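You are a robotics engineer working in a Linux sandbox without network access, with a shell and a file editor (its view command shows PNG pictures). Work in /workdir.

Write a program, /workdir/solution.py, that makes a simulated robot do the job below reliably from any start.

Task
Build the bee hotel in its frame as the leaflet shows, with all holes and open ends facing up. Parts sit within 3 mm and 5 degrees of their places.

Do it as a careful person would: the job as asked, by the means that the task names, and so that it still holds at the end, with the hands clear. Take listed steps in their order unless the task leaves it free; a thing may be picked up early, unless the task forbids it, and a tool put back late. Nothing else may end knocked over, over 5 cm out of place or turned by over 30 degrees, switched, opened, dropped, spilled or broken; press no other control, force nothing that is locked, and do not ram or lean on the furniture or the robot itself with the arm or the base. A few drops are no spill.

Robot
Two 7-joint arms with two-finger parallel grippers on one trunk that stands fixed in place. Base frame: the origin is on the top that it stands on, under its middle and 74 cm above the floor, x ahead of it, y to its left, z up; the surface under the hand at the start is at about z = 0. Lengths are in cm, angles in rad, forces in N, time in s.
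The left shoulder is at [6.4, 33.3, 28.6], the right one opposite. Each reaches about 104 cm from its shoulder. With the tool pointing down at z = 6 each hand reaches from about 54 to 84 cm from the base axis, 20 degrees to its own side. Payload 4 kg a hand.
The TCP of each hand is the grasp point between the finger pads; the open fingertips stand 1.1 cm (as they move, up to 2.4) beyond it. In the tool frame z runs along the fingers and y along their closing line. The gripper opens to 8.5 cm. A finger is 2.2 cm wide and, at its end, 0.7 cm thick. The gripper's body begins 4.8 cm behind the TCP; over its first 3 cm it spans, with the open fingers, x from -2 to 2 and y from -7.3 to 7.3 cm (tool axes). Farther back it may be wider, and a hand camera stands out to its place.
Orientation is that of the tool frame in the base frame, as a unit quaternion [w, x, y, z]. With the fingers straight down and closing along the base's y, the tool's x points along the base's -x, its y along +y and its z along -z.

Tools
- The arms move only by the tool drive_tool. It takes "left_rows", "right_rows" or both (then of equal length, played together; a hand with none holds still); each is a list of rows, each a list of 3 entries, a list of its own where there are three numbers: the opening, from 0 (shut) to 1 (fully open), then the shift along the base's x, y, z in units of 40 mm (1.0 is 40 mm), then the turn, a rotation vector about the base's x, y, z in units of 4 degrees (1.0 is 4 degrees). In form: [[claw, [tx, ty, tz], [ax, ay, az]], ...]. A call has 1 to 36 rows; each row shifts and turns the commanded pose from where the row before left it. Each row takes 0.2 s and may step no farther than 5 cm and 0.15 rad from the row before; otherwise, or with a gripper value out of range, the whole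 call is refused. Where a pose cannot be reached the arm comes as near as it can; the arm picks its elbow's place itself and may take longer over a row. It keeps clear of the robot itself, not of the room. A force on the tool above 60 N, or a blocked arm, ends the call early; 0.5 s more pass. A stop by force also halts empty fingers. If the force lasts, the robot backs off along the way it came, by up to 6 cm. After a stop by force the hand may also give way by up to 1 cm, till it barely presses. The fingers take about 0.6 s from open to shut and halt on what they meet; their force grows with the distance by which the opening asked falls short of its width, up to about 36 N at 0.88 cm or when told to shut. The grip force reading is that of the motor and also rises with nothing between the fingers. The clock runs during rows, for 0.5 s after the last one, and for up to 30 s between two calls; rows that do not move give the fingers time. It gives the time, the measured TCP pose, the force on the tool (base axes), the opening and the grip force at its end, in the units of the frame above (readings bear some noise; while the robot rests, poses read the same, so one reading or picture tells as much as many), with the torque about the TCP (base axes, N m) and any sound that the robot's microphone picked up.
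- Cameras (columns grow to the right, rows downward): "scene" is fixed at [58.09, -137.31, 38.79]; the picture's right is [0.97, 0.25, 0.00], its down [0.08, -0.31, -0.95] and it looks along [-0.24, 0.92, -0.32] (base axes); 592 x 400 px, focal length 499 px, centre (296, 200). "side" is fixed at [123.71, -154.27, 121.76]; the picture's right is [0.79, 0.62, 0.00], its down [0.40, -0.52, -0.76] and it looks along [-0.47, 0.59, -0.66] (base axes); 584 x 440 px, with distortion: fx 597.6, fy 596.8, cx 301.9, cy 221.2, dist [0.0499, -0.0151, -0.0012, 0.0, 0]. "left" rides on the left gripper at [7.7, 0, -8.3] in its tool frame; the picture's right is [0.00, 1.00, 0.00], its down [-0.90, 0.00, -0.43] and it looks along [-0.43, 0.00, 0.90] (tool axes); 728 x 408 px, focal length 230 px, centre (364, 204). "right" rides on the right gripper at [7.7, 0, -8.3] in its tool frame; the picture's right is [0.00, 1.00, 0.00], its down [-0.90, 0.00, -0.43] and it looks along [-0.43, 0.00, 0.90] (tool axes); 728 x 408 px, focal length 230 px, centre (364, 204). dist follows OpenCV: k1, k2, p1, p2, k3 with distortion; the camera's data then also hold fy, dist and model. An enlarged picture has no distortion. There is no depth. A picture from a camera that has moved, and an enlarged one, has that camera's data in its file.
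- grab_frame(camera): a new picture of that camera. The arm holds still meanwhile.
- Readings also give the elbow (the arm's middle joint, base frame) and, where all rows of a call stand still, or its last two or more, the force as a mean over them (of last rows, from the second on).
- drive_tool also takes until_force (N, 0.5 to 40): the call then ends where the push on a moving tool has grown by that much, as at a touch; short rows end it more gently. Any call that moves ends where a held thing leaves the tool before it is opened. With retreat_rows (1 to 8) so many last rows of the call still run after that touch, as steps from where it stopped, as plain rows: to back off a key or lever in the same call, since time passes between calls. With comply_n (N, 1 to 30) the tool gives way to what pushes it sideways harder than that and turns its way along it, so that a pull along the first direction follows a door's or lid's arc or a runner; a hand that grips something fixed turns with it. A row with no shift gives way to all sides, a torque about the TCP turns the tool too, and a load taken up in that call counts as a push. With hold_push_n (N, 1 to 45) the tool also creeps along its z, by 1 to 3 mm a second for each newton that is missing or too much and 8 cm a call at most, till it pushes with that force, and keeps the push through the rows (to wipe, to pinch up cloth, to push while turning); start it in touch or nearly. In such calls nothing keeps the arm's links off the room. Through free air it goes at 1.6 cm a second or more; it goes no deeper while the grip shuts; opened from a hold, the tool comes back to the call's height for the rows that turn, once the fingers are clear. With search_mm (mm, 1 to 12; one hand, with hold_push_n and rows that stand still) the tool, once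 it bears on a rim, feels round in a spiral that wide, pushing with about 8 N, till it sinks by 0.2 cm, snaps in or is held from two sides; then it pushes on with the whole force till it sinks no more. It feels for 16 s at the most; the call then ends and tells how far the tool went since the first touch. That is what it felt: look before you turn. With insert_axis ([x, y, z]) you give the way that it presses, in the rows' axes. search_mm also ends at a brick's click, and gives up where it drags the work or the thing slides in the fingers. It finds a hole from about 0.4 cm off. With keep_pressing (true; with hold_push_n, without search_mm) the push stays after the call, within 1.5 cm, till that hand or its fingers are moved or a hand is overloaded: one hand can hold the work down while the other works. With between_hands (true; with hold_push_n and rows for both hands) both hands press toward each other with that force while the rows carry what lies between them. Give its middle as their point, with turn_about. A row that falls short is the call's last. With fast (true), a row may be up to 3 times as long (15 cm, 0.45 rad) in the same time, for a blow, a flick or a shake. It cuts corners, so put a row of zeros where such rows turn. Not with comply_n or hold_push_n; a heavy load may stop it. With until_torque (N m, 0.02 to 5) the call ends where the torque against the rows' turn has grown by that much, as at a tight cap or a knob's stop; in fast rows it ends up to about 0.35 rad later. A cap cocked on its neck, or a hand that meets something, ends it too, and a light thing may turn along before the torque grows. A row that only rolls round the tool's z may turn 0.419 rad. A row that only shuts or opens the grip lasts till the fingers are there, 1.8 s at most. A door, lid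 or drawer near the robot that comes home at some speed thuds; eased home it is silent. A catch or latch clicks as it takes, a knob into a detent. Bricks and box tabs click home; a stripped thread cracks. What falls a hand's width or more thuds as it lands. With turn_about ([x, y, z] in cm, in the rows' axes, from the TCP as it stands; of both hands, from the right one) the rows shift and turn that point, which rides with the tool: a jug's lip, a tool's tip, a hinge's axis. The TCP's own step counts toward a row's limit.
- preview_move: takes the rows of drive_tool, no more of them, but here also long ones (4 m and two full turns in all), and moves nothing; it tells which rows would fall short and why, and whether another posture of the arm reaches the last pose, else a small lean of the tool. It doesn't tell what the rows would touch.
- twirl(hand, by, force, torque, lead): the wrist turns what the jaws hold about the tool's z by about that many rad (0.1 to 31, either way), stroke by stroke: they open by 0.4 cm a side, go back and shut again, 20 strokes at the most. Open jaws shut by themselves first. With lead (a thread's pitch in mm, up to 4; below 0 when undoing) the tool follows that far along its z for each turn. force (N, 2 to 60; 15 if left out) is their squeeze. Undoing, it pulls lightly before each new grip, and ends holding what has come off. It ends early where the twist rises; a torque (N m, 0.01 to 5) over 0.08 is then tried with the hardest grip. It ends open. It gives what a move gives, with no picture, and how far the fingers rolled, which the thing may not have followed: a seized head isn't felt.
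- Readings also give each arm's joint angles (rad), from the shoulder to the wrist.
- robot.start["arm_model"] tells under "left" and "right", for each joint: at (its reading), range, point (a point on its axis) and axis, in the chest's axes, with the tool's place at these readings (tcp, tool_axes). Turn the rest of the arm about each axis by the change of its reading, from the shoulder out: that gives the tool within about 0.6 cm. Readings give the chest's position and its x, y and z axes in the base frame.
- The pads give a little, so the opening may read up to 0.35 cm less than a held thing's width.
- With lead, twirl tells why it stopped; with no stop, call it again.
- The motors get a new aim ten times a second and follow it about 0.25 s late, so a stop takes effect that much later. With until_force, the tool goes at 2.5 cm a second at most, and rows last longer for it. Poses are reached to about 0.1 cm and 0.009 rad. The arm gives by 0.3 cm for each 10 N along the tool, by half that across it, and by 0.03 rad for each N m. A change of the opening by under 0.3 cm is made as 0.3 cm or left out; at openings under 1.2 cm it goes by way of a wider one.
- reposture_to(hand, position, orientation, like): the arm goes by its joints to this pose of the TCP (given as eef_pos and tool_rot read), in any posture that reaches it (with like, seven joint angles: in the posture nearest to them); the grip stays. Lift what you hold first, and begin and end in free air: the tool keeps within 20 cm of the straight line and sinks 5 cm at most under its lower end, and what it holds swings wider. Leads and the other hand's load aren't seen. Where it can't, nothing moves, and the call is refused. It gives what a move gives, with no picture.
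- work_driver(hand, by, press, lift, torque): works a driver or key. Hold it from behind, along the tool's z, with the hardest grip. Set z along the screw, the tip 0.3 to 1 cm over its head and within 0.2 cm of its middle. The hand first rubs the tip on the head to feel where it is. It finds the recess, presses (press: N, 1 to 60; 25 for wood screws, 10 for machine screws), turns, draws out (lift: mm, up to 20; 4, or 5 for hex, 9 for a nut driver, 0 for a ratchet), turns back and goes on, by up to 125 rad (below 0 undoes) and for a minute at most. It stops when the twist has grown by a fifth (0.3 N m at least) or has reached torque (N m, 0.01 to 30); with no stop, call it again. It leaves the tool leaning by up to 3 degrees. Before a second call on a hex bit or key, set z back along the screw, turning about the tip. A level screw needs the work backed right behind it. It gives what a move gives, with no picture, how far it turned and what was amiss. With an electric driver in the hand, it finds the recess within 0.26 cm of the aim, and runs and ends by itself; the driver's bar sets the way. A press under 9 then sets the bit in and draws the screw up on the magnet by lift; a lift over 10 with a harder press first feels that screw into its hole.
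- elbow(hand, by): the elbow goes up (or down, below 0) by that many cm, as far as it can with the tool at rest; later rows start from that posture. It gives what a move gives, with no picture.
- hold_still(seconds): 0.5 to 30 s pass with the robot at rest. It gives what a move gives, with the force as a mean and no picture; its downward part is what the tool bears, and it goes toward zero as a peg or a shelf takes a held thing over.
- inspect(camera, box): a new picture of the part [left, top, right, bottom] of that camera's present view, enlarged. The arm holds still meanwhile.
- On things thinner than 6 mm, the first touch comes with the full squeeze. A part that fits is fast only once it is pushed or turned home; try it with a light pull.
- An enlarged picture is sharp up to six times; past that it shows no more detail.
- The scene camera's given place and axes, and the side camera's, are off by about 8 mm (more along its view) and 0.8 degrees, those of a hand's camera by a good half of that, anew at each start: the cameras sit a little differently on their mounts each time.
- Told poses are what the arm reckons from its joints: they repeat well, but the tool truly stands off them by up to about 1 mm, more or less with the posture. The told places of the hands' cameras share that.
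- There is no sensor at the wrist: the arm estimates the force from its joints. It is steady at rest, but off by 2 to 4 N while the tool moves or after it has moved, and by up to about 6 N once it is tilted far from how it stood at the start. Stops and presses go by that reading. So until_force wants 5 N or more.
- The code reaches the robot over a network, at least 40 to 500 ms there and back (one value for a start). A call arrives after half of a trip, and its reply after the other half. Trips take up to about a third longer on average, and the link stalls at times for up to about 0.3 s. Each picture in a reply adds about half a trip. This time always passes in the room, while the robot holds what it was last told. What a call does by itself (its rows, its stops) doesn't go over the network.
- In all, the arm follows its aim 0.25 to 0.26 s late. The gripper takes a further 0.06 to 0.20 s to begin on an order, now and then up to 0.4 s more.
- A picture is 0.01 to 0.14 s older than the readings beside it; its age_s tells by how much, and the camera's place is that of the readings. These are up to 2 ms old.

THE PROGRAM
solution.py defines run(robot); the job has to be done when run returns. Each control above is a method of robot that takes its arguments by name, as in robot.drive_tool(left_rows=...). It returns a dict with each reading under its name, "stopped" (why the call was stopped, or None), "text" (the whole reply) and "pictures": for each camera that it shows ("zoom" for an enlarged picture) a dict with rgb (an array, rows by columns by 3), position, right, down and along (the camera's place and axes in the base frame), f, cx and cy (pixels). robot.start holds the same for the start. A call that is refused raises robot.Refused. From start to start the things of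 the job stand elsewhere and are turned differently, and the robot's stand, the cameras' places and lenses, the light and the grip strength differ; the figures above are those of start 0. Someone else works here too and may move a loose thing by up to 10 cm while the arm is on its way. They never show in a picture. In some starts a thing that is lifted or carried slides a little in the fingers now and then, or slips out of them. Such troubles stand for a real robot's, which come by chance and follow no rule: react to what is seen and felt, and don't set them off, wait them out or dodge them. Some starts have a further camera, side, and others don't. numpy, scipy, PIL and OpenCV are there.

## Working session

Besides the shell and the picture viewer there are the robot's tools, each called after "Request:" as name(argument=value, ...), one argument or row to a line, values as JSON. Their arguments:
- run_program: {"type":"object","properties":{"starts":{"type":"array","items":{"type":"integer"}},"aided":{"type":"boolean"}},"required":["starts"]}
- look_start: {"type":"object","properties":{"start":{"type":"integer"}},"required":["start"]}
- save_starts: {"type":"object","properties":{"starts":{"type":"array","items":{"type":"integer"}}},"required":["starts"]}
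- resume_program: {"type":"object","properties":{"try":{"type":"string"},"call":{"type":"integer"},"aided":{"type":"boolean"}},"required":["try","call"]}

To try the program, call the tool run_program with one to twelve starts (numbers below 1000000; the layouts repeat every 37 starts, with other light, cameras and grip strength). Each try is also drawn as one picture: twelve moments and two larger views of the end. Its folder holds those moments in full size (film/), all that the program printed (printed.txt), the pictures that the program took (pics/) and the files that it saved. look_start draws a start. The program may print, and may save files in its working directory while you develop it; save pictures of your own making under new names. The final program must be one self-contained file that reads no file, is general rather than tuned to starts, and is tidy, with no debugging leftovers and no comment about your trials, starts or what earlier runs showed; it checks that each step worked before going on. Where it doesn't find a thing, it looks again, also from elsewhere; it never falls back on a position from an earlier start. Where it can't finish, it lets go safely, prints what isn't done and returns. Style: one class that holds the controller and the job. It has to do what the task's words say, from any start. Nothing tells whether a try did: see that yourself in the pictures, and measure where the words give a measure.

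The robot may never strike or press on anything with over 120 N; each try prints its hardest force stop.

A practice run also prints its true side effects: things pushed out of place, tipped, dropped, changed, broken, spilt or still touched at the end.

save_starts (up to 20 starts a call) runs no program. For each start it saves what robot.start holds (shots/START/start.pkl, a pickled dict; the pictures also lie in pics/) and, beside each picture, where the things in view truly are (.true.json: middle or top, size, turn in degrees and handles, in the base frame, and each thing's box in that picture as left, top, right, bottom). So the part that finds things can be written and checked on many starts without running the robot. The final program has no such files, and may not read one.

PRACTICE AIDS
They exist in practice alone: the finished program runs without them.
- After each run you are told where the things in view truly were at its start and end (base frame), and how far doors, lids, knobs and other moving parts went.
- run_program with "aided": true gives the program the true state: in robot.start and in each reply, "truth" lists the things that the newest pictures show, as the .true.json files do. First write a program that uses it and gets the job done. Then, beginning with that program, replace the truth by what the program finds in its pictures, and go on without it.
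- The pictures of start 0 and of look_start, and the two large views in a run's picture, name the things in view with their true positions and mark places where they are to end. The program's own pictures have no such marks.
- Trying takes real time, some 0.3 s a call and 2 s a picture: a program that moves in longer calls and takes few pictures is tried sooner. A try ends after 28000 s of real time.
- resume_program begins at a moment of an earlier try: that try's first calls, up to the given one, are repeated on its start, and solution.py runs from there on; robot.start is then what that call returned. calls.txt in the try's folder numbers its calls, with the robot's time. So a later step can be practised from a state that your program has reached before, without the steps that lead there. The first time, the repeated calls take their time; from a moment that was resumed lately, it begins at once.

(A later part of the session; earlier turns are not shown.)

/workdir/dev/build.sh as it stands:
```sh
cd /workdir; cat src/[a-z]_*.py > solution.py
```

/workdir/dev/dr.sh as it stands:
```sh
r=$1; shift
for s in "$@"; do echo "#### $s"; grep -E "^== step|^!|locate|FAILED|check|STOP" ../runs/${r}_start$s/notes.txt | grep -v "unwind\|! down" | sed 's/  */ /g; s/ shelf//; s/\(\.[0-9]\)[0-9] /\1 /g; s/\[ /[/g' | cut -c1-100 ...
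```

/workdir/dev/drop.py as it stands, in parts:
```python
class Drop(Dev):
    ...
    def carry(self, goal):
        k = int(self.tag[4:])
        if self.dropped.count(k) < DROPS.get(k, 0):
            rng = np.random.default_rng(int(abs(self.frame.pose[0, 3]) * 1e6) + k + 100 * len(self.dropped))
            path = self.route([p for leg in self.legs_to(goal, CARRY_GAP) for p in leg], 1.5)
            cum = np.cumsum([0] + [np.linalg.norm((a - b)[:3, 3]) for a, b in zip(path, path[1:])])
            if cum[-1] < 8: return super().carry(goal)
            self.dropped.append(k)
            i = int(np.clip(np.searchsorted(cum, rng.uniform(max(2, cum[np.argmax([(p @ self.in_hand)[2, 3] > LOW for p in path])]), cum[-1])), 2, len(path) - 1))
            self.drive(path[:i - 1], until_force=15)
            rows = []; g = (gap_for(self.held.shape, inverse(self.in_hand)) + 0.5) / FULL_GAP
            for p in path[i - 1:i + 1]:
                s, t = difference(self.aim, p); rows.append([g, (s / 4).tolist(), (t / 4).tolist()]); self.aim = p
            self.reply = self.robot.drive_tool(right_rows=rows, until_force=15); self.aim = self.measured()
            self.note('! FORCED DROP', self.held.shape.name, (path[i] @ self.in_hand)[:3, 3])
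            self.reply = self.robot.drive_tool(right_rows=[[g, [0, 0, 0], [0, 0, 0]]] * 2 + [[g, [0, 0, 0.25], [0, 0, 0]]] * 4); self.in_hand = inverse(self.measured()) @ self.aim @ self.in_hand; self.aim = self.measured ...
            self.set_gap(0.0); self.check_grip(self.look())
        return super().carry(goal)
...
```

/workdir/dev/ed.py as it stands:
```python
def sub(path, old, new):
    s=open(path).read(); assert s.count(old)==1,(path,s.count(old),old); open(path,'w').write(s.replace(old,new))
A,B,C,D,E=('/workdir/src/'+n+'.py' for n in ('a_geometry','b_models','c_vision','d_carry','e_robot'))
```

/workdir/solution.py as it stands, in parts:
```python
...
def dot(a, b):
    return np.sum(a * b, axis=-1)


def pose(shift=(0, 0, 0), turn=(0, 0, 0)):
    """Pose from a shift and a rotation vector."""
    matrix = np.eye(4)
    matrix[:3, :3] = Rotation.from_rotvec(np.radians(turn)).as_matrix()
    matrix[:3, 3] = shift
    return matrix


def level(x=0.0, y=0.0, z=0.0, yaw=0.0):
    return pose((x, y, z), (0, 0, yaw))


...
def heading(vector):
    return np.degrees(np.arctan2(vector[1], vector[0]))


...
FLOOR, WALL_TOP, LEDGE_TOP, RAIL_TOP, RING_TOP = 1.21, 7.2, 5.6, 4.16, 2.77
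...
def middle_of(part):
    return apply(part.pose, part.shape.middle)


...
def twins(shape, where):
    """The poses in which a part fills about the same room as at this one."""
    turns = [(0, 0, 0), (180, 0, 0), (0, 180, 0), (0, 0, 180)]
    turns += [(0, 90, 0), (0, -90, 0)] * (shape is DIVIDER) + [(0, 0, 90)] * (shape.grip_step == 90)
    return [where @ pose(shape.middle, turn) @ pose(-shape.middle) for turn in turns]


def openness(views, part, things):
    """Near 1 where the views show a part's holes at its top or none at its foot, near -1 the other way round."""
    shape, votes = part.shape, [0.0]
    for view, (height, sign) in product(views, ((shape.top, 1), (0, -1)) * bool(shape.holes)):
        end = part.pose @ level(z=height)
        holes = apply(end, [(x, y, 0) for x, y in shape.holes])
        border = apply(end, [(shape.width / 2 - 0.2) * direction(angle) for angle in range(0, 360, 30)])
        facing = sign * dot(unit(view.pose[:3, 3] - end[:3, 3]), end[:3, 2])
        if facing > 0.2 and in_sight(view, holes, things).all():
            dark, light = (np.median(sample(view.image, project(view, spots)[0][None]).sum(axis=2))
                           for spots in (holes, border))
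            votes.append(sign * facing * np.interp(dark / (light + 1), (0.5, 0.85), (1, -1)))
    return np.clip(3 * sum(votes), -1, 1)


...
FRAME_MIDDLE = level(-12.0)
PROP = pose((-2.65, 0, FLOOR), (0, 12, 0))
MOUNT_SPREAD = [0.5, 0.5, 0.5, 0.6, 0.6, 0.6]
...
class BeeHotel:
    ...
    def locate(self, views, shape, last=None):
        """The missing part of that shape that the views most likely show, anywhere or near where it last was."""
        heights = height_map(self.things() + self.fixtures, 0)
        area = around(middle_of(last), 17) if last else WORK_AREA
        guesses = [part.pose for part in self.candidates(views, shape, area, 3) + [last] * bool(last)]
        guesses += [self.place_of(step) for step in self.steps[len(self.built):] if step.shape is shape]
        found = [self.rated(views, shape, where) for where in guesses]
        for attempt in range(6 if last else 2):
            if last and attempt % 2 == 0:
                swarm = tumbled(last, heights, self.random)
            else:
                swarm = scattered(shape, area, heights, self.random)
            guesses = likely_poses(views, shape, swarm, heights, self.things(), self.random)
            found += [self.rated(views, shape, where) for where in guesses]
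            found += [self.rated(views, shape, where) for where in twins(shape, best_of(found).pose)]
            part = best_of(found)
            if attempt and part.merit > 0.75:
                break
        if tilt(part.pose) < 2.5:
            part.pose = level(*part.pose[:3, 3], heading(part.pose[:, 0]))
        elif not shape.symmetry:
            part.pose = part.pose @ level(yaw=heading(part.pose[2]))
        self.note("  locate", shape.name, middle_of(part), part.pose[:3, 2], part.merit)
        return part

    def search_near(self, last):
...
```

```bash
cd /workdir/dev; N=40 sh dr.sh 041 223 238; N=30 sh dr.sh 041 235
```

```text
#### 223
== step 0 t 42.7 #12
! FORCED DROP grooved [44. -55. 8.45] #14
 locate grooved [45.2 -51.8 5.32] [1. -0. 0.] 0.8 #18
! rescue grooved 8.4 [42.2 -51.8 5.32] [43.5 -25.5 6.4 115.3 -3.9 -2.06] #18
! set down [51.7 -55.5 9.82] [0. 1. 0.] [48.8 -23.6 10.4 203.9 23.9 -53.33] #24
! rescue grooved 4.5 [51.7 -55.6 9.82] [49.6 -21.0 12.4 296.5 -50.0 -9.81] #28
 locate grooved [55.5 -52.7 5.61] [-0.0 1. -0.01] 0.8 #33
! rescue grooved 12.0 [55.5 -55.7 5.62] [48.0 -24.3 11.2 204.7 13.3 -29.92] #33
! set down [51.7 -48.5 9.82] [0. 1. 0.] [50.1 -14.6 17.4 194.9 -7.4 31.14] #39
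! rescue grooved 4.5 [51.7 -48.4 9.82] [47.0 -11.5 11.6 105.8 -41.4 1.79] #43
 locate grooved [45.1 -44.7 5.07] [0.0 -1. 0.03] 0.8 #48
! rescue grooved 11.6 [44.9 -41.7 4.97] [45.2 -14.3 9.1 198.3 -0.9 -2.99] #48
! set down [51.7 -46.0 9.82] [-0. -1. -0.] [47.8 -19.7 16.7 200.0 19.9 -53.48] #54
! rescue grooved 4.5 [52.0 -46.0 9.82] [50.3 -22.9 11.5 107.2 42.9 27.62] #58
 locate grooved [46. -49.4 5.27] [0.0 -1. 0.01] 0.8 #63
! rescue grooved 8.5 [45.9 -46.4 5.24] [43.1 -22.3 6.1 202.8 1.0 -4.21] #63
! set down [51.7 -49.5 9.82] [-0. -1. -0.] [49.1 -23.4 10.2 203.7 22.8 -53.07] #69
! rescue grooved 4.5 [51.7 -49.5 9.82] [51.3 -25.8 12.1 290.1 41.4 29.75] #73
 locate grooved [45.1 -52.6 5.08] [0.0 -1. 0.01] 0.8 #78
! rescue grooved 10.2 [45.0 -49.6 5.06] [48.0 -24.1 8.5 204.5 0.8 -2.8 ] #78
! set down [51.7 -49.5 9.82] [-0. -1. -0.] [49.6 -23.2 15.6 202.3 22.6 -53.43] #84
! rescue grooved 4.6 [51.7 -49.5 9.82] [51.5 -25.6 13. 291.1 32.0 26.36] #88
 locate grooved [45.6 -53.6 5.22] [-0.0 -1. -0.01] 0.8 #93
! rescue grooved 11.6 [45.7 -50.6 5.26] [48.9 -25.2 9.3 203.5 2.1 -3.17] #93
! set down [51.7 -49.5 9.82] [-0. -1. -0.] [49.2 -23.4 16.0 203.2 23.3 -53.19] #99
! rescue grooved 4.5 [51.9 -49.5 9.82] [51.0 -24.4 12.4 288.7 42.1 28.76] #103
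 locate grooved [45.5 -53.6 5.16] [-0.0 1. -0. ] 0.8 #108
! rescue grooved 11.6 [45.5 -56.6 5.17] [48.7 -24.9 9.4 205.3 1.3 -3.44] #108
! set down [51.7 -55.5 9.82] [0. 1. 0.] [49.1 -23.5 16.1 203.4 23.4 -53.14] #114
FAILED RuntimeError('the grooved could not be set in its place') #118
== step 1 t 596.7 #118
! FORCED DROP plain [36.4 -69.1 8.31] #120
 locate plain [41.9 -69.2 2.53] [-0.9 -0.1 0.03] 0.8 #124
! rescue plain 8.4 [44.9 -68.8 2.43] [51.0 -45.1 4.1 143.3 -2.8 -0.57] #124
! set down [51.7 -49.5 9.82] [-0. -1. -0.] [48.3 -23.8 10.4 203.7 26.7 -61.99] #130
! rescue plain 4.5 [51.8 -49.4 9.82] [50.9 -24.5 12.4 108.8 42.1 28.84] #132
 locate plain [44.6 -52.8 6. ] [-0. -1. 0.] 0.9 #137
! rescue plain 10.8 [44.6 -49.8 5.99] [48.1 -24.3 9.1 204.0 -7.4 16.37] #137
! set down [51.7 -42.5 9.82] [-0. -1. -0.] [47.7 -15.2 15.7 195.4 9.7 -36.48] #143
! rescue plain 5.6 [51.8 -42.5 9.82] [50.1 -18.5 17.6 102.8 44.9 24.26] #147
#### 238
== step 0 t 41.2 #12
! FORCED DROP grooved [40. -49. 8.45] #14
 locate grooved [41.7 -47.0 5.44] [1. 0.0 -0.04] 0.7 #18
! rescue grooved 11.3 [38.7 -47.1 5.56] [40.9 -28.1 9.4 120.0 12.4 9.71] #18
! set down [46.7 -43.5 9.82] [0. 1. 0.] [41.2 -10.5 16.4 190.2 6.7 -37.52] #24
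! rescue grooved 4.5 [46.8 -43.5 9.82] [41.8 -7.9 12.4 283.5 -51.0 1.75] #28
 locate grooved [44.1 -40.5 5.98] [0. -1. 0.] 0.8 #33
! rescue grooved 10.5 [44.1 -37.5 5.98] [43.6 -9.9 10.1 190.0 -1.7 9.6 ] #33
! set down [46.7 -37.5 9.82] [-0. -1. -0.] [41.4 -10.4 16.2 189.9 6.8 -37.24] #39
! rescue grooved 4.5 [46.7 -37.4 9.82] [42.6 -13.8 13. 279.4 36.7 19.3 ] #43
! take failed [-0.0 0.0 0.01] #45
 locate grooved [41.0 -40.6 5.24] [0.0 -1. 0. ] 0.7 #49
! rescue grooved 10.7 [41.0 -37.6 5.23] [36.3 -12.0 6.9 192.6 -3.5 15. ] #49
! set down [46.7 -44.5 9.82] [-0. -1. -0.] [42.2 -20.1 11.2 199.9 12.7 -35.5 ] #55
! rescue grooved 4.5 [46.7 -44.4 9.82] [44.3 -22.0 11.6 106.4 43.3 26.99] #59
 locate grooved [41.0 -47.3 5.21] [0.0 -1. 0.01] 0.8 #64
! rescue grooved 10.3 [41.0 -44.3 5.17] [38.2 -21.9 6.7 202.8 -6.8 14.09] #64
! set down [46.7 -44.5 9.82] [-0. -1. -0.] [42.3 -20.1 11.0 199.8 13.0 -35.51] #70
! rescue grooved 4.5 [46.7 -44.5 9.82] [44.7 -22.3 12.6 287.9 33.4 24.53] #74
 locate grooved [44.1 -47.2 5.92] [0. -1. 0.] 0.7 #79
! rescue grooved 10.0 [44.0 -44.2 5.92] [40.8 -20.3 6.5 200.6 -7.0 18.45] #79
! set down [46.7 -37.5 9.82] [-0. -1. -0.] [41.1 -10.6 10.2 190.5 5.1 -27.49] #85
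! rescue grooved 4.5 [46.7 -37.5 9.82] [42.7 -14.7 12.5 99.1 46.4 21.27] #89
 locate grooved [50.3 -39.6 5.67] [-0.0 1. 0.01] 0.8 #94
! rescue grooved 10.8 [50.4 -42.6 5.63] [43.9 -8.7 7.8 190.3 4.6 -22.01] #94
! set down [46.7 -43.5 9.82] [0. 1. 0.] [42.9 -10.1 11.7 190.0 -6.7 40.33] #100
! rescue grooved 4.5 [46.8 -43.5 9.82] [41.5 -7.9 11.2 283.5 -51.0 1.72] #104
 locate grooved [39.8 -39.1 4.89] [0.0 -1. 0.05] 0.7 #109
! rescue grooved 15.0 [39.6 -36.1 4.75] [41.8 -7.4 9.5 190.4 -11.4 46.03] #109
! set down [46.7 -37.5 9.82] [-0. -1. -0.] [41.8 -10.3 18.5 190.0 2.1 -7.59] #115
FAILED RuntimeError('the grooved could not be set in its place') #119
== step 1 t 603.4 #119
! FORCED DROP plain [31.5 -61.1 8.4 ] #121
 locate plain [36.3 -63.2 2.74] [-1. -0.0 0.01] 0.8 #125
FAILED RuntimeError("the plain can't be gripped as it lies") #125
#### 235
== step 0 t 48.5 #12
! FORCED DROP grooved [41.4 -69.0 7.25] #14
 locate grooved [41.6 -71.0 3.65] [0.0 -0. 1. ] 0.9 #18
! FORCED DROP grooved [42. -56. 8.45] #20
 locate grooved [41.7 -53.3 8.37] [0.0 0.5 0.85] 0.9 #24
! rescue grooved 1.8 [41.6 -54.9 5.82] [40.3 -27.2 11.4 297.4 -29.0 -12.53] #24
 check [0.0 -0.0 -0.0 0.0 0.0 -0.06] (0.97,128) #35
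== step 1 t 224.6 #35
! FORCED DROP plain [36.4 -64.9 8.44] #37
 locate plain [33.3 -69.7 3.7 ] [0. 0. 1.] 1.0 #41
! FORCED DROP plain [36. -51. 8.44] #43
 locate plain [35.6 -50.0 3.91] [-0.8 0.5 0.1 ] 0.8 #47
! rescue plain 9.2 [38.1 -51.7 3.62] [34.3 -29.0 5.2 266.4 -20.9 6.93] #47
! set down [51.6 -55.4 9.84] [0. 1. 0.] [48.3 -23.8 10.3 203.9 27.9 -62.48] #53
! rescue plain 4.5 [51.7 -55.5 9.84] [49.0 -19.2 12.6 114.8 -50.3 -8.17] #57
 locate plain [52.1 -52.5 8.66] [0. 1. 0.] 0.9 #62
! rescue plain 6.7 [52.1 -55.5 8.65] [50.9 -19.0 11.5 122.2 -49.3 13.67] #62
 check [-0.0 0. 0.0 -0. 0.0 -0.29] (1.00,108) #73
```

```bash
cd /workdir/dev; cat pv.py | head -40; sed -n '/#23$/,/#30$/p' ../runs/041_start223/notes.txt | cut -c1-150; python pv.py 2 None 041_start223:24 041_start223:26 041_start223:28 041_start223:29
```

```text
"""pv.py k box run:idx[r] ...   overlay of logged state"""
from off import *
k=float(sys.argv[1]); box=eval(sys.argv[2]); ims=[]
for a in sys.argv[3:]:
    run,i=a.split(':'); raw=i.endswith('r'); i=int(i.rstrip('r')); L,s=logs(run); e=L[i]; v=view(e); h=hotel(e); T=[t for t in h.things() if t]
    if e.get('held'): T.append(thing(SHAPES[e['held'][0]],v.tool@e['held'][1]))
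    v.tag='%s %d %s'%(run,i,v.tag); ims.append(draw(v,[] if raw else T,T,k,box))
mont(ims,'/workdir/dev/m1.png',max(1,int(1600/ims[0].shape[1])))
```

View /workdir/dev/m1.png

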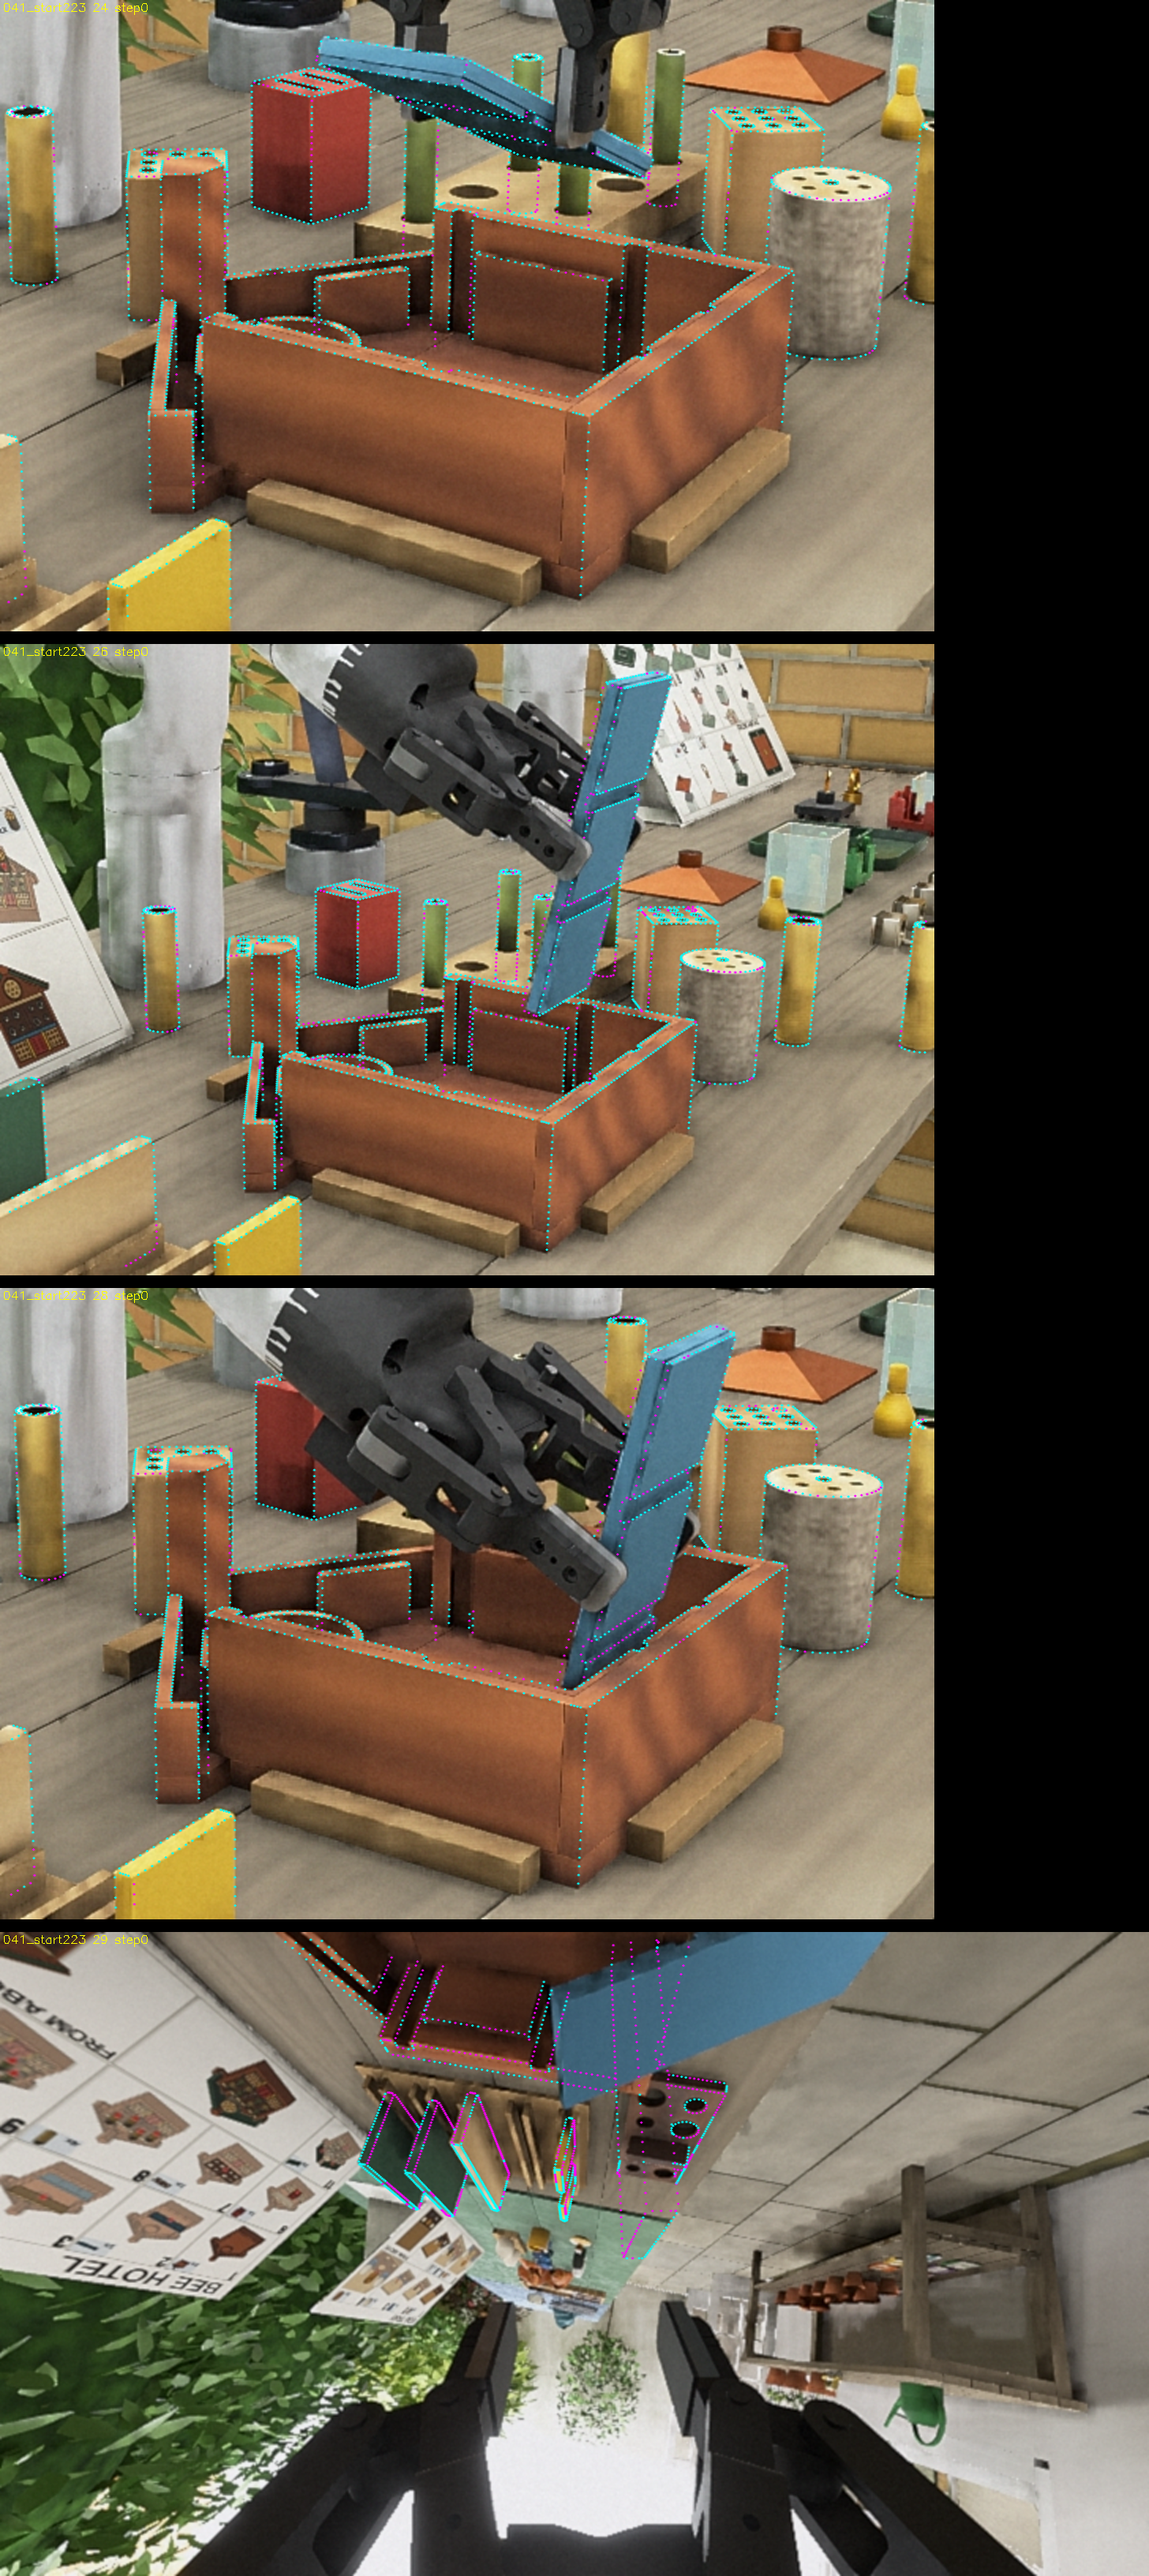

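```bash
cd /workdir/dev; python - <<'E'
from ed import *
sub(E, "PROP = pose((-2.65, 0, FLOOR), (0, 12, 0))", "PROP = pose((-1.82, 0, FLOOR), (0, 5, 0))")
E
sh build.sh; (cat drop.py; echo; echo "KEEP = (0, 1); DROPS = {0: 2, 1: 2}; LOW = 6") >> ../solution.py; cd ..; python -c "import solution"
```

```text
(no output)
```

Request:
run_program(
  starts=[223,235,238],
  aided=true,
)

```text
start 223: the program ran to its end; ended at 365 s after 183 calls; force stops 0; side effects: none; picture: runs/042_start223/film.png
truly, at the start (base frame, cm): grooved shelf board middle [41.5, -79.0, 3.6], turned 90.0 degrees; plain shelf board middle [36.5, -79.0, 3.6], turned 90.0 degrees; divider board middle [46.5, -83.7, 3.6], turned 90.0 degrees; drilled block middle [22.4, -41.8, 3.7], turned -54.0 degrees; roof board middle [31.5, -79.0, 5.0], turned 90.0 degrees; divider board middle [46.5, -74.3, 3.6], turned 90.0 degrees; drilled block middle [42.9, -17.5, 3.7], turned -143.0 degrees; roof board middle [26.5, -79.0, 5.0], turned 90.0 degrees; lacewing block middle [18.8, -24.5, 3.7], turned -101.0 degrees; cane plate middle [55.9, -72.7, 1.7], turned 91.0 degrees; thick bamboo cane middle [13.9, -42.9, 4.5], turned -22.0 degrees; thin bamboo cane middle [29.0, -29.5, 4.5], turned 90.0 degrees; thin bamboo cane middle [35.0, -23.7, 4.5], turned 90.0 degrees; thick bamboo cane middle [60.6, -15.6, 4.5], turned 109.0 degrees; thick bamboo cane middle [52.9, -19.4, 4.5], turned -109.0 degrees; thin bamboo cane middle [29.0, -17.9, 4.5], turned 90.0 degrees
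truly, at the end (base frame, cm): grooved shelf board middle [46.4, -49.0, 4.2], turned 90.0 degrees; plain shelf board middle [37.8, -49.1, 4.2], turned -90.0 degrees; divider board middle [46.5, -83.7, 3.6], turned 90.0 degrees; drilled block middle [22.4, -41.8, 3.7], turned -54.0 degrees; roof board middle [31.5, -79.0, 5.0], turned 90.0 degrees; divider board middle [46.5, -74.3, 3.6], turned 90.0 degrees; drilled block middle [42.9, -17.5, 3.7], turned -143.0 degrees; roof board middle [26.5, -79.0, 5.0], turned 90.0 degrees; lacewing block middle [18.8, -24.5, 3.7], turned -101.0 degrees; cane plate middle [55.9, -72.7, 1.7], turned 91.0 degrees; thick bamboo cane middle [13.9, -42.9, 4.5], turned -22.0 degrees; thin bamboo cane middle [29.0, -29.5, 4.5], turned 90.0 degrees; thin bamboo cane middle [35.0, -23.7, 4.5], turned 90.0 degrees; thick bamboo cane middle [60.6, -15.6, 4.5], turned 109.0 degrees; thick bamboo cane middle [52.9, -19.4, 4.5], turned -109.0 degrees; thin bamboo cane middle [29.0, -17.9, 4.5], turned 90.0 degrees
the grooved shelf slipped out of the fingers; looking for it
the grooved shelf slipped out of the fingers; looking for it
the plain shelf slipped out of the fingers; looking for it
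The bee hotel is built.

start 235: the program ran to its end; ended at 333 s after 146 calls; force stops 0; side effects: none; picture: runs/042_start235/film.png
truly, at the start (base frame, cm): grooved shelf board middle [41.5, -79.0, 3.6], turned 90.0 degrees; plain shelf board middle [36.5, -79.0, 3.6], turned 90.0 degrees; divider board middle [46.5, -83.7, 3.6], turned 90.0 degrees; drilled block middle [23.3, -26.4, 3.7], turned 81.0 degrees; roof board middle [31.5, -79.0, 5.0], turned 90.0 degrees; divider board middle [46.5, -74.3, 3.6], turned 90.0 degrees; drilled block middle [56.0, -24.3, 3.7], turned -13.0 degrees; roof board middle [26.5, -79.0, 5.0], turned 90.0 degrees; lacewing block middle [56.8, -9.3, 3.7], turned -56.0 degrees; cane plate middle [55.7, -81.7, 1.7], turned 99.0 degrees; thick bamboo cane middle [48.0, -26.7, 4.5], turned 32.0 degrees; thin bamboo cane middle [29.0, -29.5, 4.5], turned 90.0 degrees; thin bamboo cane middle [35.0, -23.7, 4.5], turned 90.0 degrees; thick bamboo cane middle [14.6, -23.4, 4.5], turned 177.0 degrees; thick bamboo cane middle [42.2, -28.9, 4.5], turned 51.0 degrees; thin bamboo cane middle [29.0, -17.9, 4.5], turned 90.0 degrees
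truly, at the end (base frame, cm): grooved shelf board middle [46.3, -49.0, 4.2], turned 90.0 degrees; plain shelf board middle [37.7, -49.0, 4.2], turned 90.0 degrees; divider board middle [46.5, -83.7, 3.6], turned 90.0 degrees; drilled block middle [23.3, -26.4, 3.7], turned 81.0 degrees; roof board middle [31.5, -79.0, 5.0], turned 90.0 degrees; divider board middle [46.5, -74.3, 3.6], turned 90.0 degrees; drilled block middle [56.0, -24.3, 3.7], turned -13.0 degrees; roof board middle [26.5, -79.0, 5.0], turned 90.0 degrees; lacewing block middle [56.8, -9.3, 3.7], turned -56.0 degrees; cane plate middle [55.7, -81.7, 1.7], turned 99.0 degrees; thick bamboo cane middle [48.0, -26.7, 4.5], turned 32.0 degrees; thin bamboo cane middle [29.0, -29.5, 4.5], turned 90.0 degrees; thin bamboo cane middle [35.0, -23.7, 4.5], turned 90.0 degrees; thick bamboo cane middle [14.6, -23.4, 4.5], turned 177.0 degrees; thick bamboo cane middle [42.2, -28.9, 4.5], turned 51.0 degrees; thin bamboo cane middle [29.0, -17.9, 4.5], turned 90.0 degrees
the grooved shelf slipped out of the fingers; looking for it
the grooved shelf slipped out of the fingers; looking for it
the plain shelf slipped out of the fingers; looking for it
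The bee hotel is built.

start 238: the program ran to its end; ended at 256 s after 132 calls; force stops 0; side effects: none; picture: runs/042_start238/film.png
truly, at the start (base frame, cm): grooved shelf board middle [36.5, -74.0, 3.6], turned 90.0 degrees; plain shelf board middle [31.5, -74.0, 3.6], turned 90.0 degrees; divider board middle [41.5, -78.7, 3.6], turned 90.0 degrees; drilled block middle [6.3, -20.4, 3.7], turned 16.0 degrees; roof board middle [26.5, -74.0, 5.0], turned 90.0 degrees; divider board middle [41.5, -69.3, 3.6], turned 90.0 degrees; drilled block middle [39.5, 0.0, 3.7], turned 121.0 degrees; roof board middle [21.5, -74.0, 5.0], turned 90.0 degrees; lacewing block middle [43.3, -16.8, 3.7], turned -104.0 degrees; cane plate middle [51.8, -69.3, 1.7], turned 96.0 degrees; thick bamboo cane middle [42.1, -26.5, 4.5], turned 54.0 degrees; thin bamboo cane middle [24.0, -24.5, 4.5], turned 90.0 degrees; thin bamboo cane middle [30.0, -18.7, 4.5], turned 90.0 degrees; thick bamboo cane middle [15.5, -49.6, 4.5], turned 87.0 degrees; thick bamboo cane middle [51.5, -16.6, 4.5], turned 137.0 degrees; thin bamboo cane middle [24.0, -12.9, 4.5], turned 90.0 degrees
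truly, at the end (base frame, cm): grooved shelf board middle [41.3, -44.0, 4.2], turned 90.0 degrees; plain shelf board middle [32.7, -43.9, 4.2], turned 90.0 degrees; divider board middle [41.5, -78.7, 3.6], turned 90.0 degrees; drilled block middle [6.3, -20.4, 3.7], turned 16.0 degrees; roof board middle [26.5, -74.0, 5.0], turned 90.0 degrees; divider board middle [41.5, -69.3, 3.6], turned 90.0 degrees; drilled block middle [39.5, 0.0, 3.7], turned 121.0 degrees; roof board middle [21.5, -74.0, 5.0], turned 90.0 degrees; lacewing block middle [43.3, -16.8, 3.7], turned -104.0 degrees; cane plate middle [51.8, -69.3, 1.7], turned 96.0 degrees; thick bamboo cane middle [42.1, -26.5, 4.5], turned 54.0 degrees; thin bamboo cane middle [24.0, -24.5, 4.5], turned 90.0 degrees; thin bamboo cane middle [30.0, -18.7, 4.5], turned 90.0 degrees; thick bamboo cane middle [15.5, -49.6, 4.5], turned 87.0 degrees; thick bamboo cane middle [51.5, -16.6, 4.5], turned 137.0 degrees; thin bamboo cane middle [24.0, -12.9, 4.5], turned 90.0 degrees
the grooved shelf slipped out of the fingers; looking for it
the plain shelf slipped out of the fingers; looking for it
The bee hotel is built.
```

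```bash
cd /workdir/dev; N=30 sh dr.sh 042 223 235 238; cp -r ../src src_036; sh build.sh; cd ..; python -c "import solution"
```

```text
#### 223
== step 0 t 42.8 #12
! FORCED DROP grooved [41.5 -67. 8.45] #14
 locate grooved [41.4 -67.8 4.08] [0. -0.0 1. ] 0.9 #18
 locate grooved [41.5 -68.0 4.07] [0.0 -0.0 1. ] 0.9 #24
 check [-0.0 -0.0 -0.0 0.2 0.0 0.05] (0.99,135) #35
== step 1 t 190.1 #35
! FORCED DROP plain [36.4 -68.0 8.43] #37
 locate plain [39.2 -68.5 2.67] [0.9 -0.3 0.02] 0.9 #41
! rescue plain 8.9 [36.4 -67.5 2.61] [48.7 -47.0 3.0 117.6 14.9 6.53] #41
! take failed [-0.3 0.0 -0.59] #43
! rescue plain 9.0 [36.4 -67.6 2.56] [48.9 -47.4 4.1 117.9 15.0 6.43] #43
! set down [51.4 -55.5 9.94] [0. 1. 0.] [48.1 -24. 10.6 204.0 26.4 -59.55] #49
! rescue plain 3.8 [51.5 -55.8 9.94] [48.4 -19.2 12.8 290.9 -39.1 -9.15] #53
 check [-0.0 -0.0 0.0 0.0 -0. -0.03] (1.00,94) #64
#### 235
== step 0 t 48.4 #12
! FORCED DROP grooved [41.4 -66.0 8.45] #14
 locate grooved [41.7 -68.1 4.07] [0.1 -0.0 0.99] 0.9 #18
! FORCED DROP grooved [46. -54. 8.45] #20
 locate grooved [46.2 -53.8 8.37] [0.0 0.5 0.85] 0.9 #24
! rescue grooved 1.7 [46.2 -55.4 5.82] [45. -26.4 12.3 116.4 -10.8 -4.82] #24
 check [-0.0 -0.0 -0.0 0.0 0.0 -0.14] (0.98,126) #35
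== step 1 t 214.9 #35
! FORCED DROP plain [36.4 -65.9 8.43] #37
 locate plain [36.2 -69.5 5.57] [-0.1 -0.2 0.97] 0.9 #41
! rescue plain 1.7 [36.5 -68.9 2.66] [47.8 -51.5 9.3 140.9 12.7 6.24] #41
 check [0.0 -0. -0.0 -0. 0.0 -0.03] (0.98,106) #52
#### 238
== step 0 t 41.2 #12
! FORCED DROP grooved [36.5 -53.9 8.45] #14
 locate grooved [36.6 -57.9 7.75] [0.0 -0.6 0.79] 0.8 #18
! rescue grooved 1.9 [36.5 -56.1 5.39] [40.9 -41.5 11.3 132.2 20.2 19.27] #18
 check [-0.0 -0.0 -0.0 0.0 0.0 -0.21] (0.96,138) #29
== step 1 t 149.7 #29
! FORCED DROP plain [31.5 -53.9 8.45] #31
 locate plain [31.6 -58.1 7.69] [-0. -0.6 0.8] 0.9 #35
! rescue plain 1.8 [31.6 -56.3 5.28] [37.1 -46.3 11.8 137.3 11.8 11.84] #35
 check [0.0 0.0 0.0 -0.0 -0.0 0.02] (1.00,106) #46
```

```bash
cd /workdir/dev; sh build.sh; (sed 's/rng.uniform(max(2, cum\[np.argmax(\[(p @ self.in_hand)\[2, 3\] > LOW for p in path\])\]), cum\[-1\])/cum[-1] - rng.uniform(5, 8)/' drop.py; echo; echo "KEEP = (0,); DROPS = {0: 3}; LOW = 6") >> ../solution.py; cd ..; grep -c "uniform(5, 8)" solution.py; python -c "import solution"
```

```text
1
```

Request:
run_program(
  starts=[223,238,230],
  aided=true,
)

```text
start 223: the program ran to its end; ended at 234 s after 112 calls; force stops 0; side effects: none; picture: runs/043_start223/film.png
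truly, at the start (base frame, cm): grooved shelf board middle [41.5, -79.0, 3.6], turned 90.0 degrees; plain shelf board middle [36.5, -79.0, 3.6], turned 90.0 degrees; divider board middle [46.5, -83.7, 3.6], turned 90.0 degrees; drilled block middle [22.4, -41.8, 3.7], turned -54.0 degrees; roof board middle [31.5, -79.0, 5.0], turned 90.0 degrees; divider board middle [46.5, -74.3, 3.6], turned 90.0 degrees; drilled block middle [42.9, -17.5, 3.7], turned -143.0 degrees; roof board middle [26.5, -79.0, 5.0], turned 90.0 degrees; lacewing block middle [18.8, -24.5, 3.7], turned -101.0 degrees; cane plate middle [55.9, -72.7, 1.7], turned 91.0 degrees; thick bamboo cane middle [13.9, -42.9, 4.5], turned -22.0 degrees; thin bamboo cane middle [29.0, -29.5, 4.5], turned 90.0 degrees; thin bamboo cane middle [35.0, -23.7, 4.5], turned 90.0 degrees; thick bamboo cane middle [60.6, -15.6, 4.5], turned 109.0 degrees; thick bamboo cane middle [52.9, -19.4, 4.5], turned -109.0 degrees; thin bamboo cane middle [29.0, -17.9, 4.5], turned 90.0 degrees
truly, at the end (base frame, cm): grooved shelf board middle [46.3, -48.9, 4.2], turned 90.0 degrees; plain shelf board middle [36.5, -79.0, 3.6], turned 90.0 degrees; divider board middle [46.5, -83.7, 3.6], turned 90.0 degrees; drilled block middle [22.4, -41.8, 3.7], turned -54.0 degrees; roof board middle [31.5, -79.0, 5.0], turned 90.0 degrees; divider board middle [46.5, -74.3, 3.6], turned 90.0 degrees; drilled block middle [42.9, -17.5, 3.7], turned -143.0 degrees; roof board middle [26.5, -79.0, 5.0], turned 90.0 degrees; lacewing block middle [18.8, -24.5, 3.7], turned -101.0 degrees; cane plate middle [55.9, -72.7, 1.7], turned 91.0 degrees; thick bamboo cane middle [13.9, -42.9, 4.5], turned -22.0 degrees; thin bamboo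 cane middle [29.0, -29.5, 4.5], turned 90.0 degrees; thin bamboo cane middle [35.0, -23.7, 4.5], turned 90.0 degrees; thick bamboo cane middle [60.6, -15.6, 4.5], turned 109.0 degrees; thick bamboo cane middle [52.9, -19.4, 4.5], turned -109.0 degrees; thin bamboo cane middle [29.0, -17.9, 4.5], turned 90.0 degrees
the grooved shelf slipped out of the fingers; looking for it
The bee hotel is built.

start 238: the program ran to its end; ended at 250 s after 138 calls; force stops 0; side effects: none; picture: runs/043_start238/film.png
truly, at the start (base frame, cm): grooved shelf board middle [36.5, -74.0, 3.6], turned 90.0 degrees; plain shelf board middle [31.5, -74.0, 3.6], turned 90.0 degrees; divider board middle [41.5, -78.7, 3.6], turned 90.0 degrees; drilled block middle [6.3, -20.4, 3.7], turned 16.0 degrees; roof board middle [26.5, -74.0, 5.0], turned 90.0 degrees; divider board middle [41.5, -69.3, 3.6], turned 90.0 degrees; drilled block middle [39.5, 0.0, 3.7], turned 121.0 degrees; roof board middle [21.5, -74.0, 5.0], turned 90.0 degrees; lacewing block middle [43.3, -16.8, 3.7], turned -104.0 degrees; cane plate middle [51.8, -69.3, 1.7], turned 96.0 degrees; thick bamboo cane middle [42.1, -26.5, 4.5], turned 54.0 degrees; thin bamboo cane middle [24.0, -24.5, 4.5], turned 90.0 degrees; thin bamboo cane middle [30.0, -18.7, 4.5], turned 90.0 degrees; thick bamboo cane middle [15.5, -49.6, 4.5], turned 87.0 degrees; thick bamboo cane middle [51.5, -16.6, 4.5], turned 137.0 degrees; thin bamboo cane middle [24.0, -12.9, 4.5], turned 90.0 degrees
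truly, at the end (base frame, cm): grooved shelf board middle [41.4, -44.1, 4.2], turned -90.0 degrees; plain shelf board middle [31.5, -74.0, 3.6], turned 90.0 degrees; divider board middle [41.5, -78.7, 3.6], turned 90.0 degrees; drilled block middle [6.3, -20.4, 3.7], turned 16.0 degrees; roof board middle [26.5, -74.0, 5.0], turned 90.0 degrees; divider board middle [41.5, -69.3, 3.6], turned 90.0 degrees; drilled block middle [39.5, 0.0, 3.7], turned 121.0 degrees; roof board middle [21.5, -74.0, 5.0], turned 90.0 degrees; lacewing block middle [43.3, -16.8, 3.7], turned -104.0 degrees; cane plate middle [51.8, -69.3, 1.7], turned 96.0 degrees; thick bamboo cane middle [42.1, -26.5, 4.5], turned 54.0 degrees; thin bamboo cane middle [24.0, -24.5, 4.5], turned 90.0 degrees; thin bamboo cane middle [30.0, -18.7, 4.5], turned 90.0 degrees; thick bamboo cane middle [15.5, -49.6, 4.5], turned 87.0 degrees; thick bamboo cane middle [51.5, -16.6, 4.5], turned 137.0 degrees; thin bamboo cane middle [24.0, -12.9, 4.5], turned 90.0 degrees
the grooved shelf slipped out of the fingers; looking for it
The bee hotel is built.

start 230: the program ran to its end; ended at 261 s after 135 calls; force stops 0; side effects: none; picture: runs/043_start230/film.png
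truly, at the start (base frame, cm): grooved shelf board middle [41.5, -79.0, 3.6], turned 90.0 degrees; plain shelf board middle [36.5, -79.0, 3.6], turned 90.0 degrees; divider board middle [46.5, -83.7, 3.6], turned 90.0 degrees; drilled block middle [57.6, -37.9, 3.7], turned -77.0 degrees; roof board middle [31.5, -79.0, 5.0], turned 90.0 degrees; divider board middle [46.5, -74.3, 3.6], turned 90.0 degrees; drilled block middle [42.7, -2.7, 3.7], turned 152.0 degrees; roof board middle [26.5, -79.0, 5.0], turned 90.0 degrees; lacewing block middle [16.9, -21.7, 3.7], turned 96.0 degrees; cane plate middle [54.9, -74.8, 1.7], turned -109.0 degrees; thick bamboo cane middle [38.9, -26.5, 4.5], turned 177.0 degrees; thin bamboo cane middle [29.0, -29.5, 4.5], turned 90.0 degrees; thin bamboo cane middle [35.0, -23.7, 4.5], turned 90.0 degrees; thick bamboo cane middle [10.1, -39.9, 4.5], turned 9.0 degrees; thick bamboo cane middle [23.1, -24.7, 4.5], turned 119.0 degrees; thin bamboo cane middle [29.0, -17.9, 4.5], turned 90.0 degrees
truly, at the end (base frame, cm): grooved shelf board middle [46.3, -49.0, 4.2], turned -90.0 degrees; plain shelf board middle [36.5, -79.0, 3.6], turned 90.0 degrees; divider board middle [46.5, -83.7, 3.6], turned 90.0 degrees; drilled block middle [57.6, -37.9, 3.7], turned -77.0 degrees; roof board middle [31.5, -79.0, 5.0], turned 90.0 degrees; divider board middle [46.5, -74.3, 3.6], turned 90.0 degrees; drilled block middle [42.7, -2.7, 3.7], turned 152.0 degrees; roof board middle [26.5, -79.0, 5.0], turned 90.0 degrees; lacewing block middle [16.9, -21.7, 3.7], turned 96.0 degrees; cane plate middle [54.9, -74.8, 1.7], turned -109.0 degrees; thick bamboo cane middle [38.9, -26.5, 4.5], turned 177.0 degrees; thin bamboo cane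 middle [29.0, -29.5, 4.5], turned 90.0 degrees; thin bamboo cane middle [35.0, -23.7, 4.5], turned 90.0 degrees; thick bamboo cane middle [10.1, -39.9, 4.5], turned 9.0 degrees; thick bamboo cane middle [23.1, -24.7, 4.5], turned 119.0 degrees; thin bamboo cane middle [29.0, -17.9, 4.5], turned 90.0 degrees
the grooved shelf slipped out of the fingers; looking for it
The bee hotel is built.
```

```bash
cd /workdir/dev; N=30 sh dr.sh 043 223 238 230
```

```text
#### 223
== step 0 t 42.7 #12
! FORCED DROP grooved [45. -53. 8.45] #14
 locate grooved [45.8 -52.1 5.43] [1. 0.0 -0.03] 0.8 #18
! rescue grooved 8.6 [42.8 -52.3 5.51] [44.2 -25.5 6.5 118.4 -4.9 -1. ] #18
! set down [51.5 -55.5 9.92] [0. 1. -0.] [48.5 -23.7 10.4 203.7 25.6 -59.46] #24
! rescue grooved 3.8 [51.5 -55.5 9.92] [49.0 -21.1 12.6 293.4 -48. -14.64] #28
 check [0.0 -0.0 -0.0 -0.1 0.0 0.03] (0.97,137) #39
#### 238
== step 0 t 41.3 #12
! FORCED DROP grooved [40. -49. 8.45] #14
 locate grooved [41.8 -45.3 5.02] [-1. 0.0 0.02] 0.7 #18
! rescue grooved 11.5 [44.8 -45.4 4.97] [38.1 -20.1 6.5 288.1 26.4 9.76] #18
! set down [46.4 -43.5 9.92] [0. 1. 0.] [42.4 -10.3 11.0 188.9 -6.9 44.54] #24
! rescue grooved 3.8 [46.5 -43.4 9.92] [41.0 -6.5 13.2 278.3 -40.2 -0.42] #28
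 check [-0.0 0.0 -0.0 0.0 -0.0 0.06] (0.98,125) #51
#### 230
== step 0 t 38.6 #12
! FORCED DROP grooved [44. -55. 8.45] #14
 locate grooved [45.2 -52.3 5.44] [-1. -0.0 0.01] 0.8 #18
! rescue grooved 8.5 [48.2 -52.2 5.4 ] [43.7 -26.0 6.4 117.2 -5.1 -1.77] #18
! set down [51.5 -49.5 9.92] [0. -1. 0.] [48.6 -23.6 10.2 203.4 25.4 -59.98] #24
! rescue grooved 3.8 [51.5 -49.5 9.92] [50.4 -25.2 11.5 292.9 43.7 24.65] #28
 locate grooved [51.7 -52.5 10. ] [-0.0 -1. 0. ] 0.8 #33
! rescue grooved 4.1 [51.8 -49.5 10. ] [51.1 -25.6 12.2 291.5 42.6 26.69] #33
 check [-0.0 -0.0 -0.0 0.0 -0.1 0.02] (0.99,123) #50
```

```bash
cd /workdir/dev; python - <<'E'
from ed import *
sub(D, '''def openness(views''', '''def as_it_fell(board, last):
    """Of the poses in which a board looks the same, the one that it most likely fell into from its last."""
    alike = twins(board.shape, board.pose)[:4:board.shape.symmetry // 180]
    drift = (middle_of(board) - middle_of(last)) * (0.1, 0.1, 0)
    return max(alike, key=lambda where: np.sum((where * last.pose)[:3, :3]) + dot(where[:3, 2], drift))


def openness(views''')
sub(E, '''            part.pose = part.pose @ level(yaw=heading(part.pose[2]))
''', '''            part.pose = part.pose @ level(yaw=heading(part.pose[2]))
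        elif last and shape.seat and abs(part.pose[2, 2]) < 0.2:
            part.pose = as_it_fell(part, last)
''')
E
sh build.sh; (sed 's/rng.uniform(max(2, cum\[np.argmax(\[(p @ self.in_hand)\[2, 3\] > LOW for p in path\])\]), cum\[-1\])/cum[-1] - rng.uniform(5, 8)/' drop.py; echo; echo "KEEP = (0, 1); DROPS = {0: 3, 1: 2}; LOW = 6") >> ../solution.py; cd ..; python -c "import solution"
```

```text
(no output)
```

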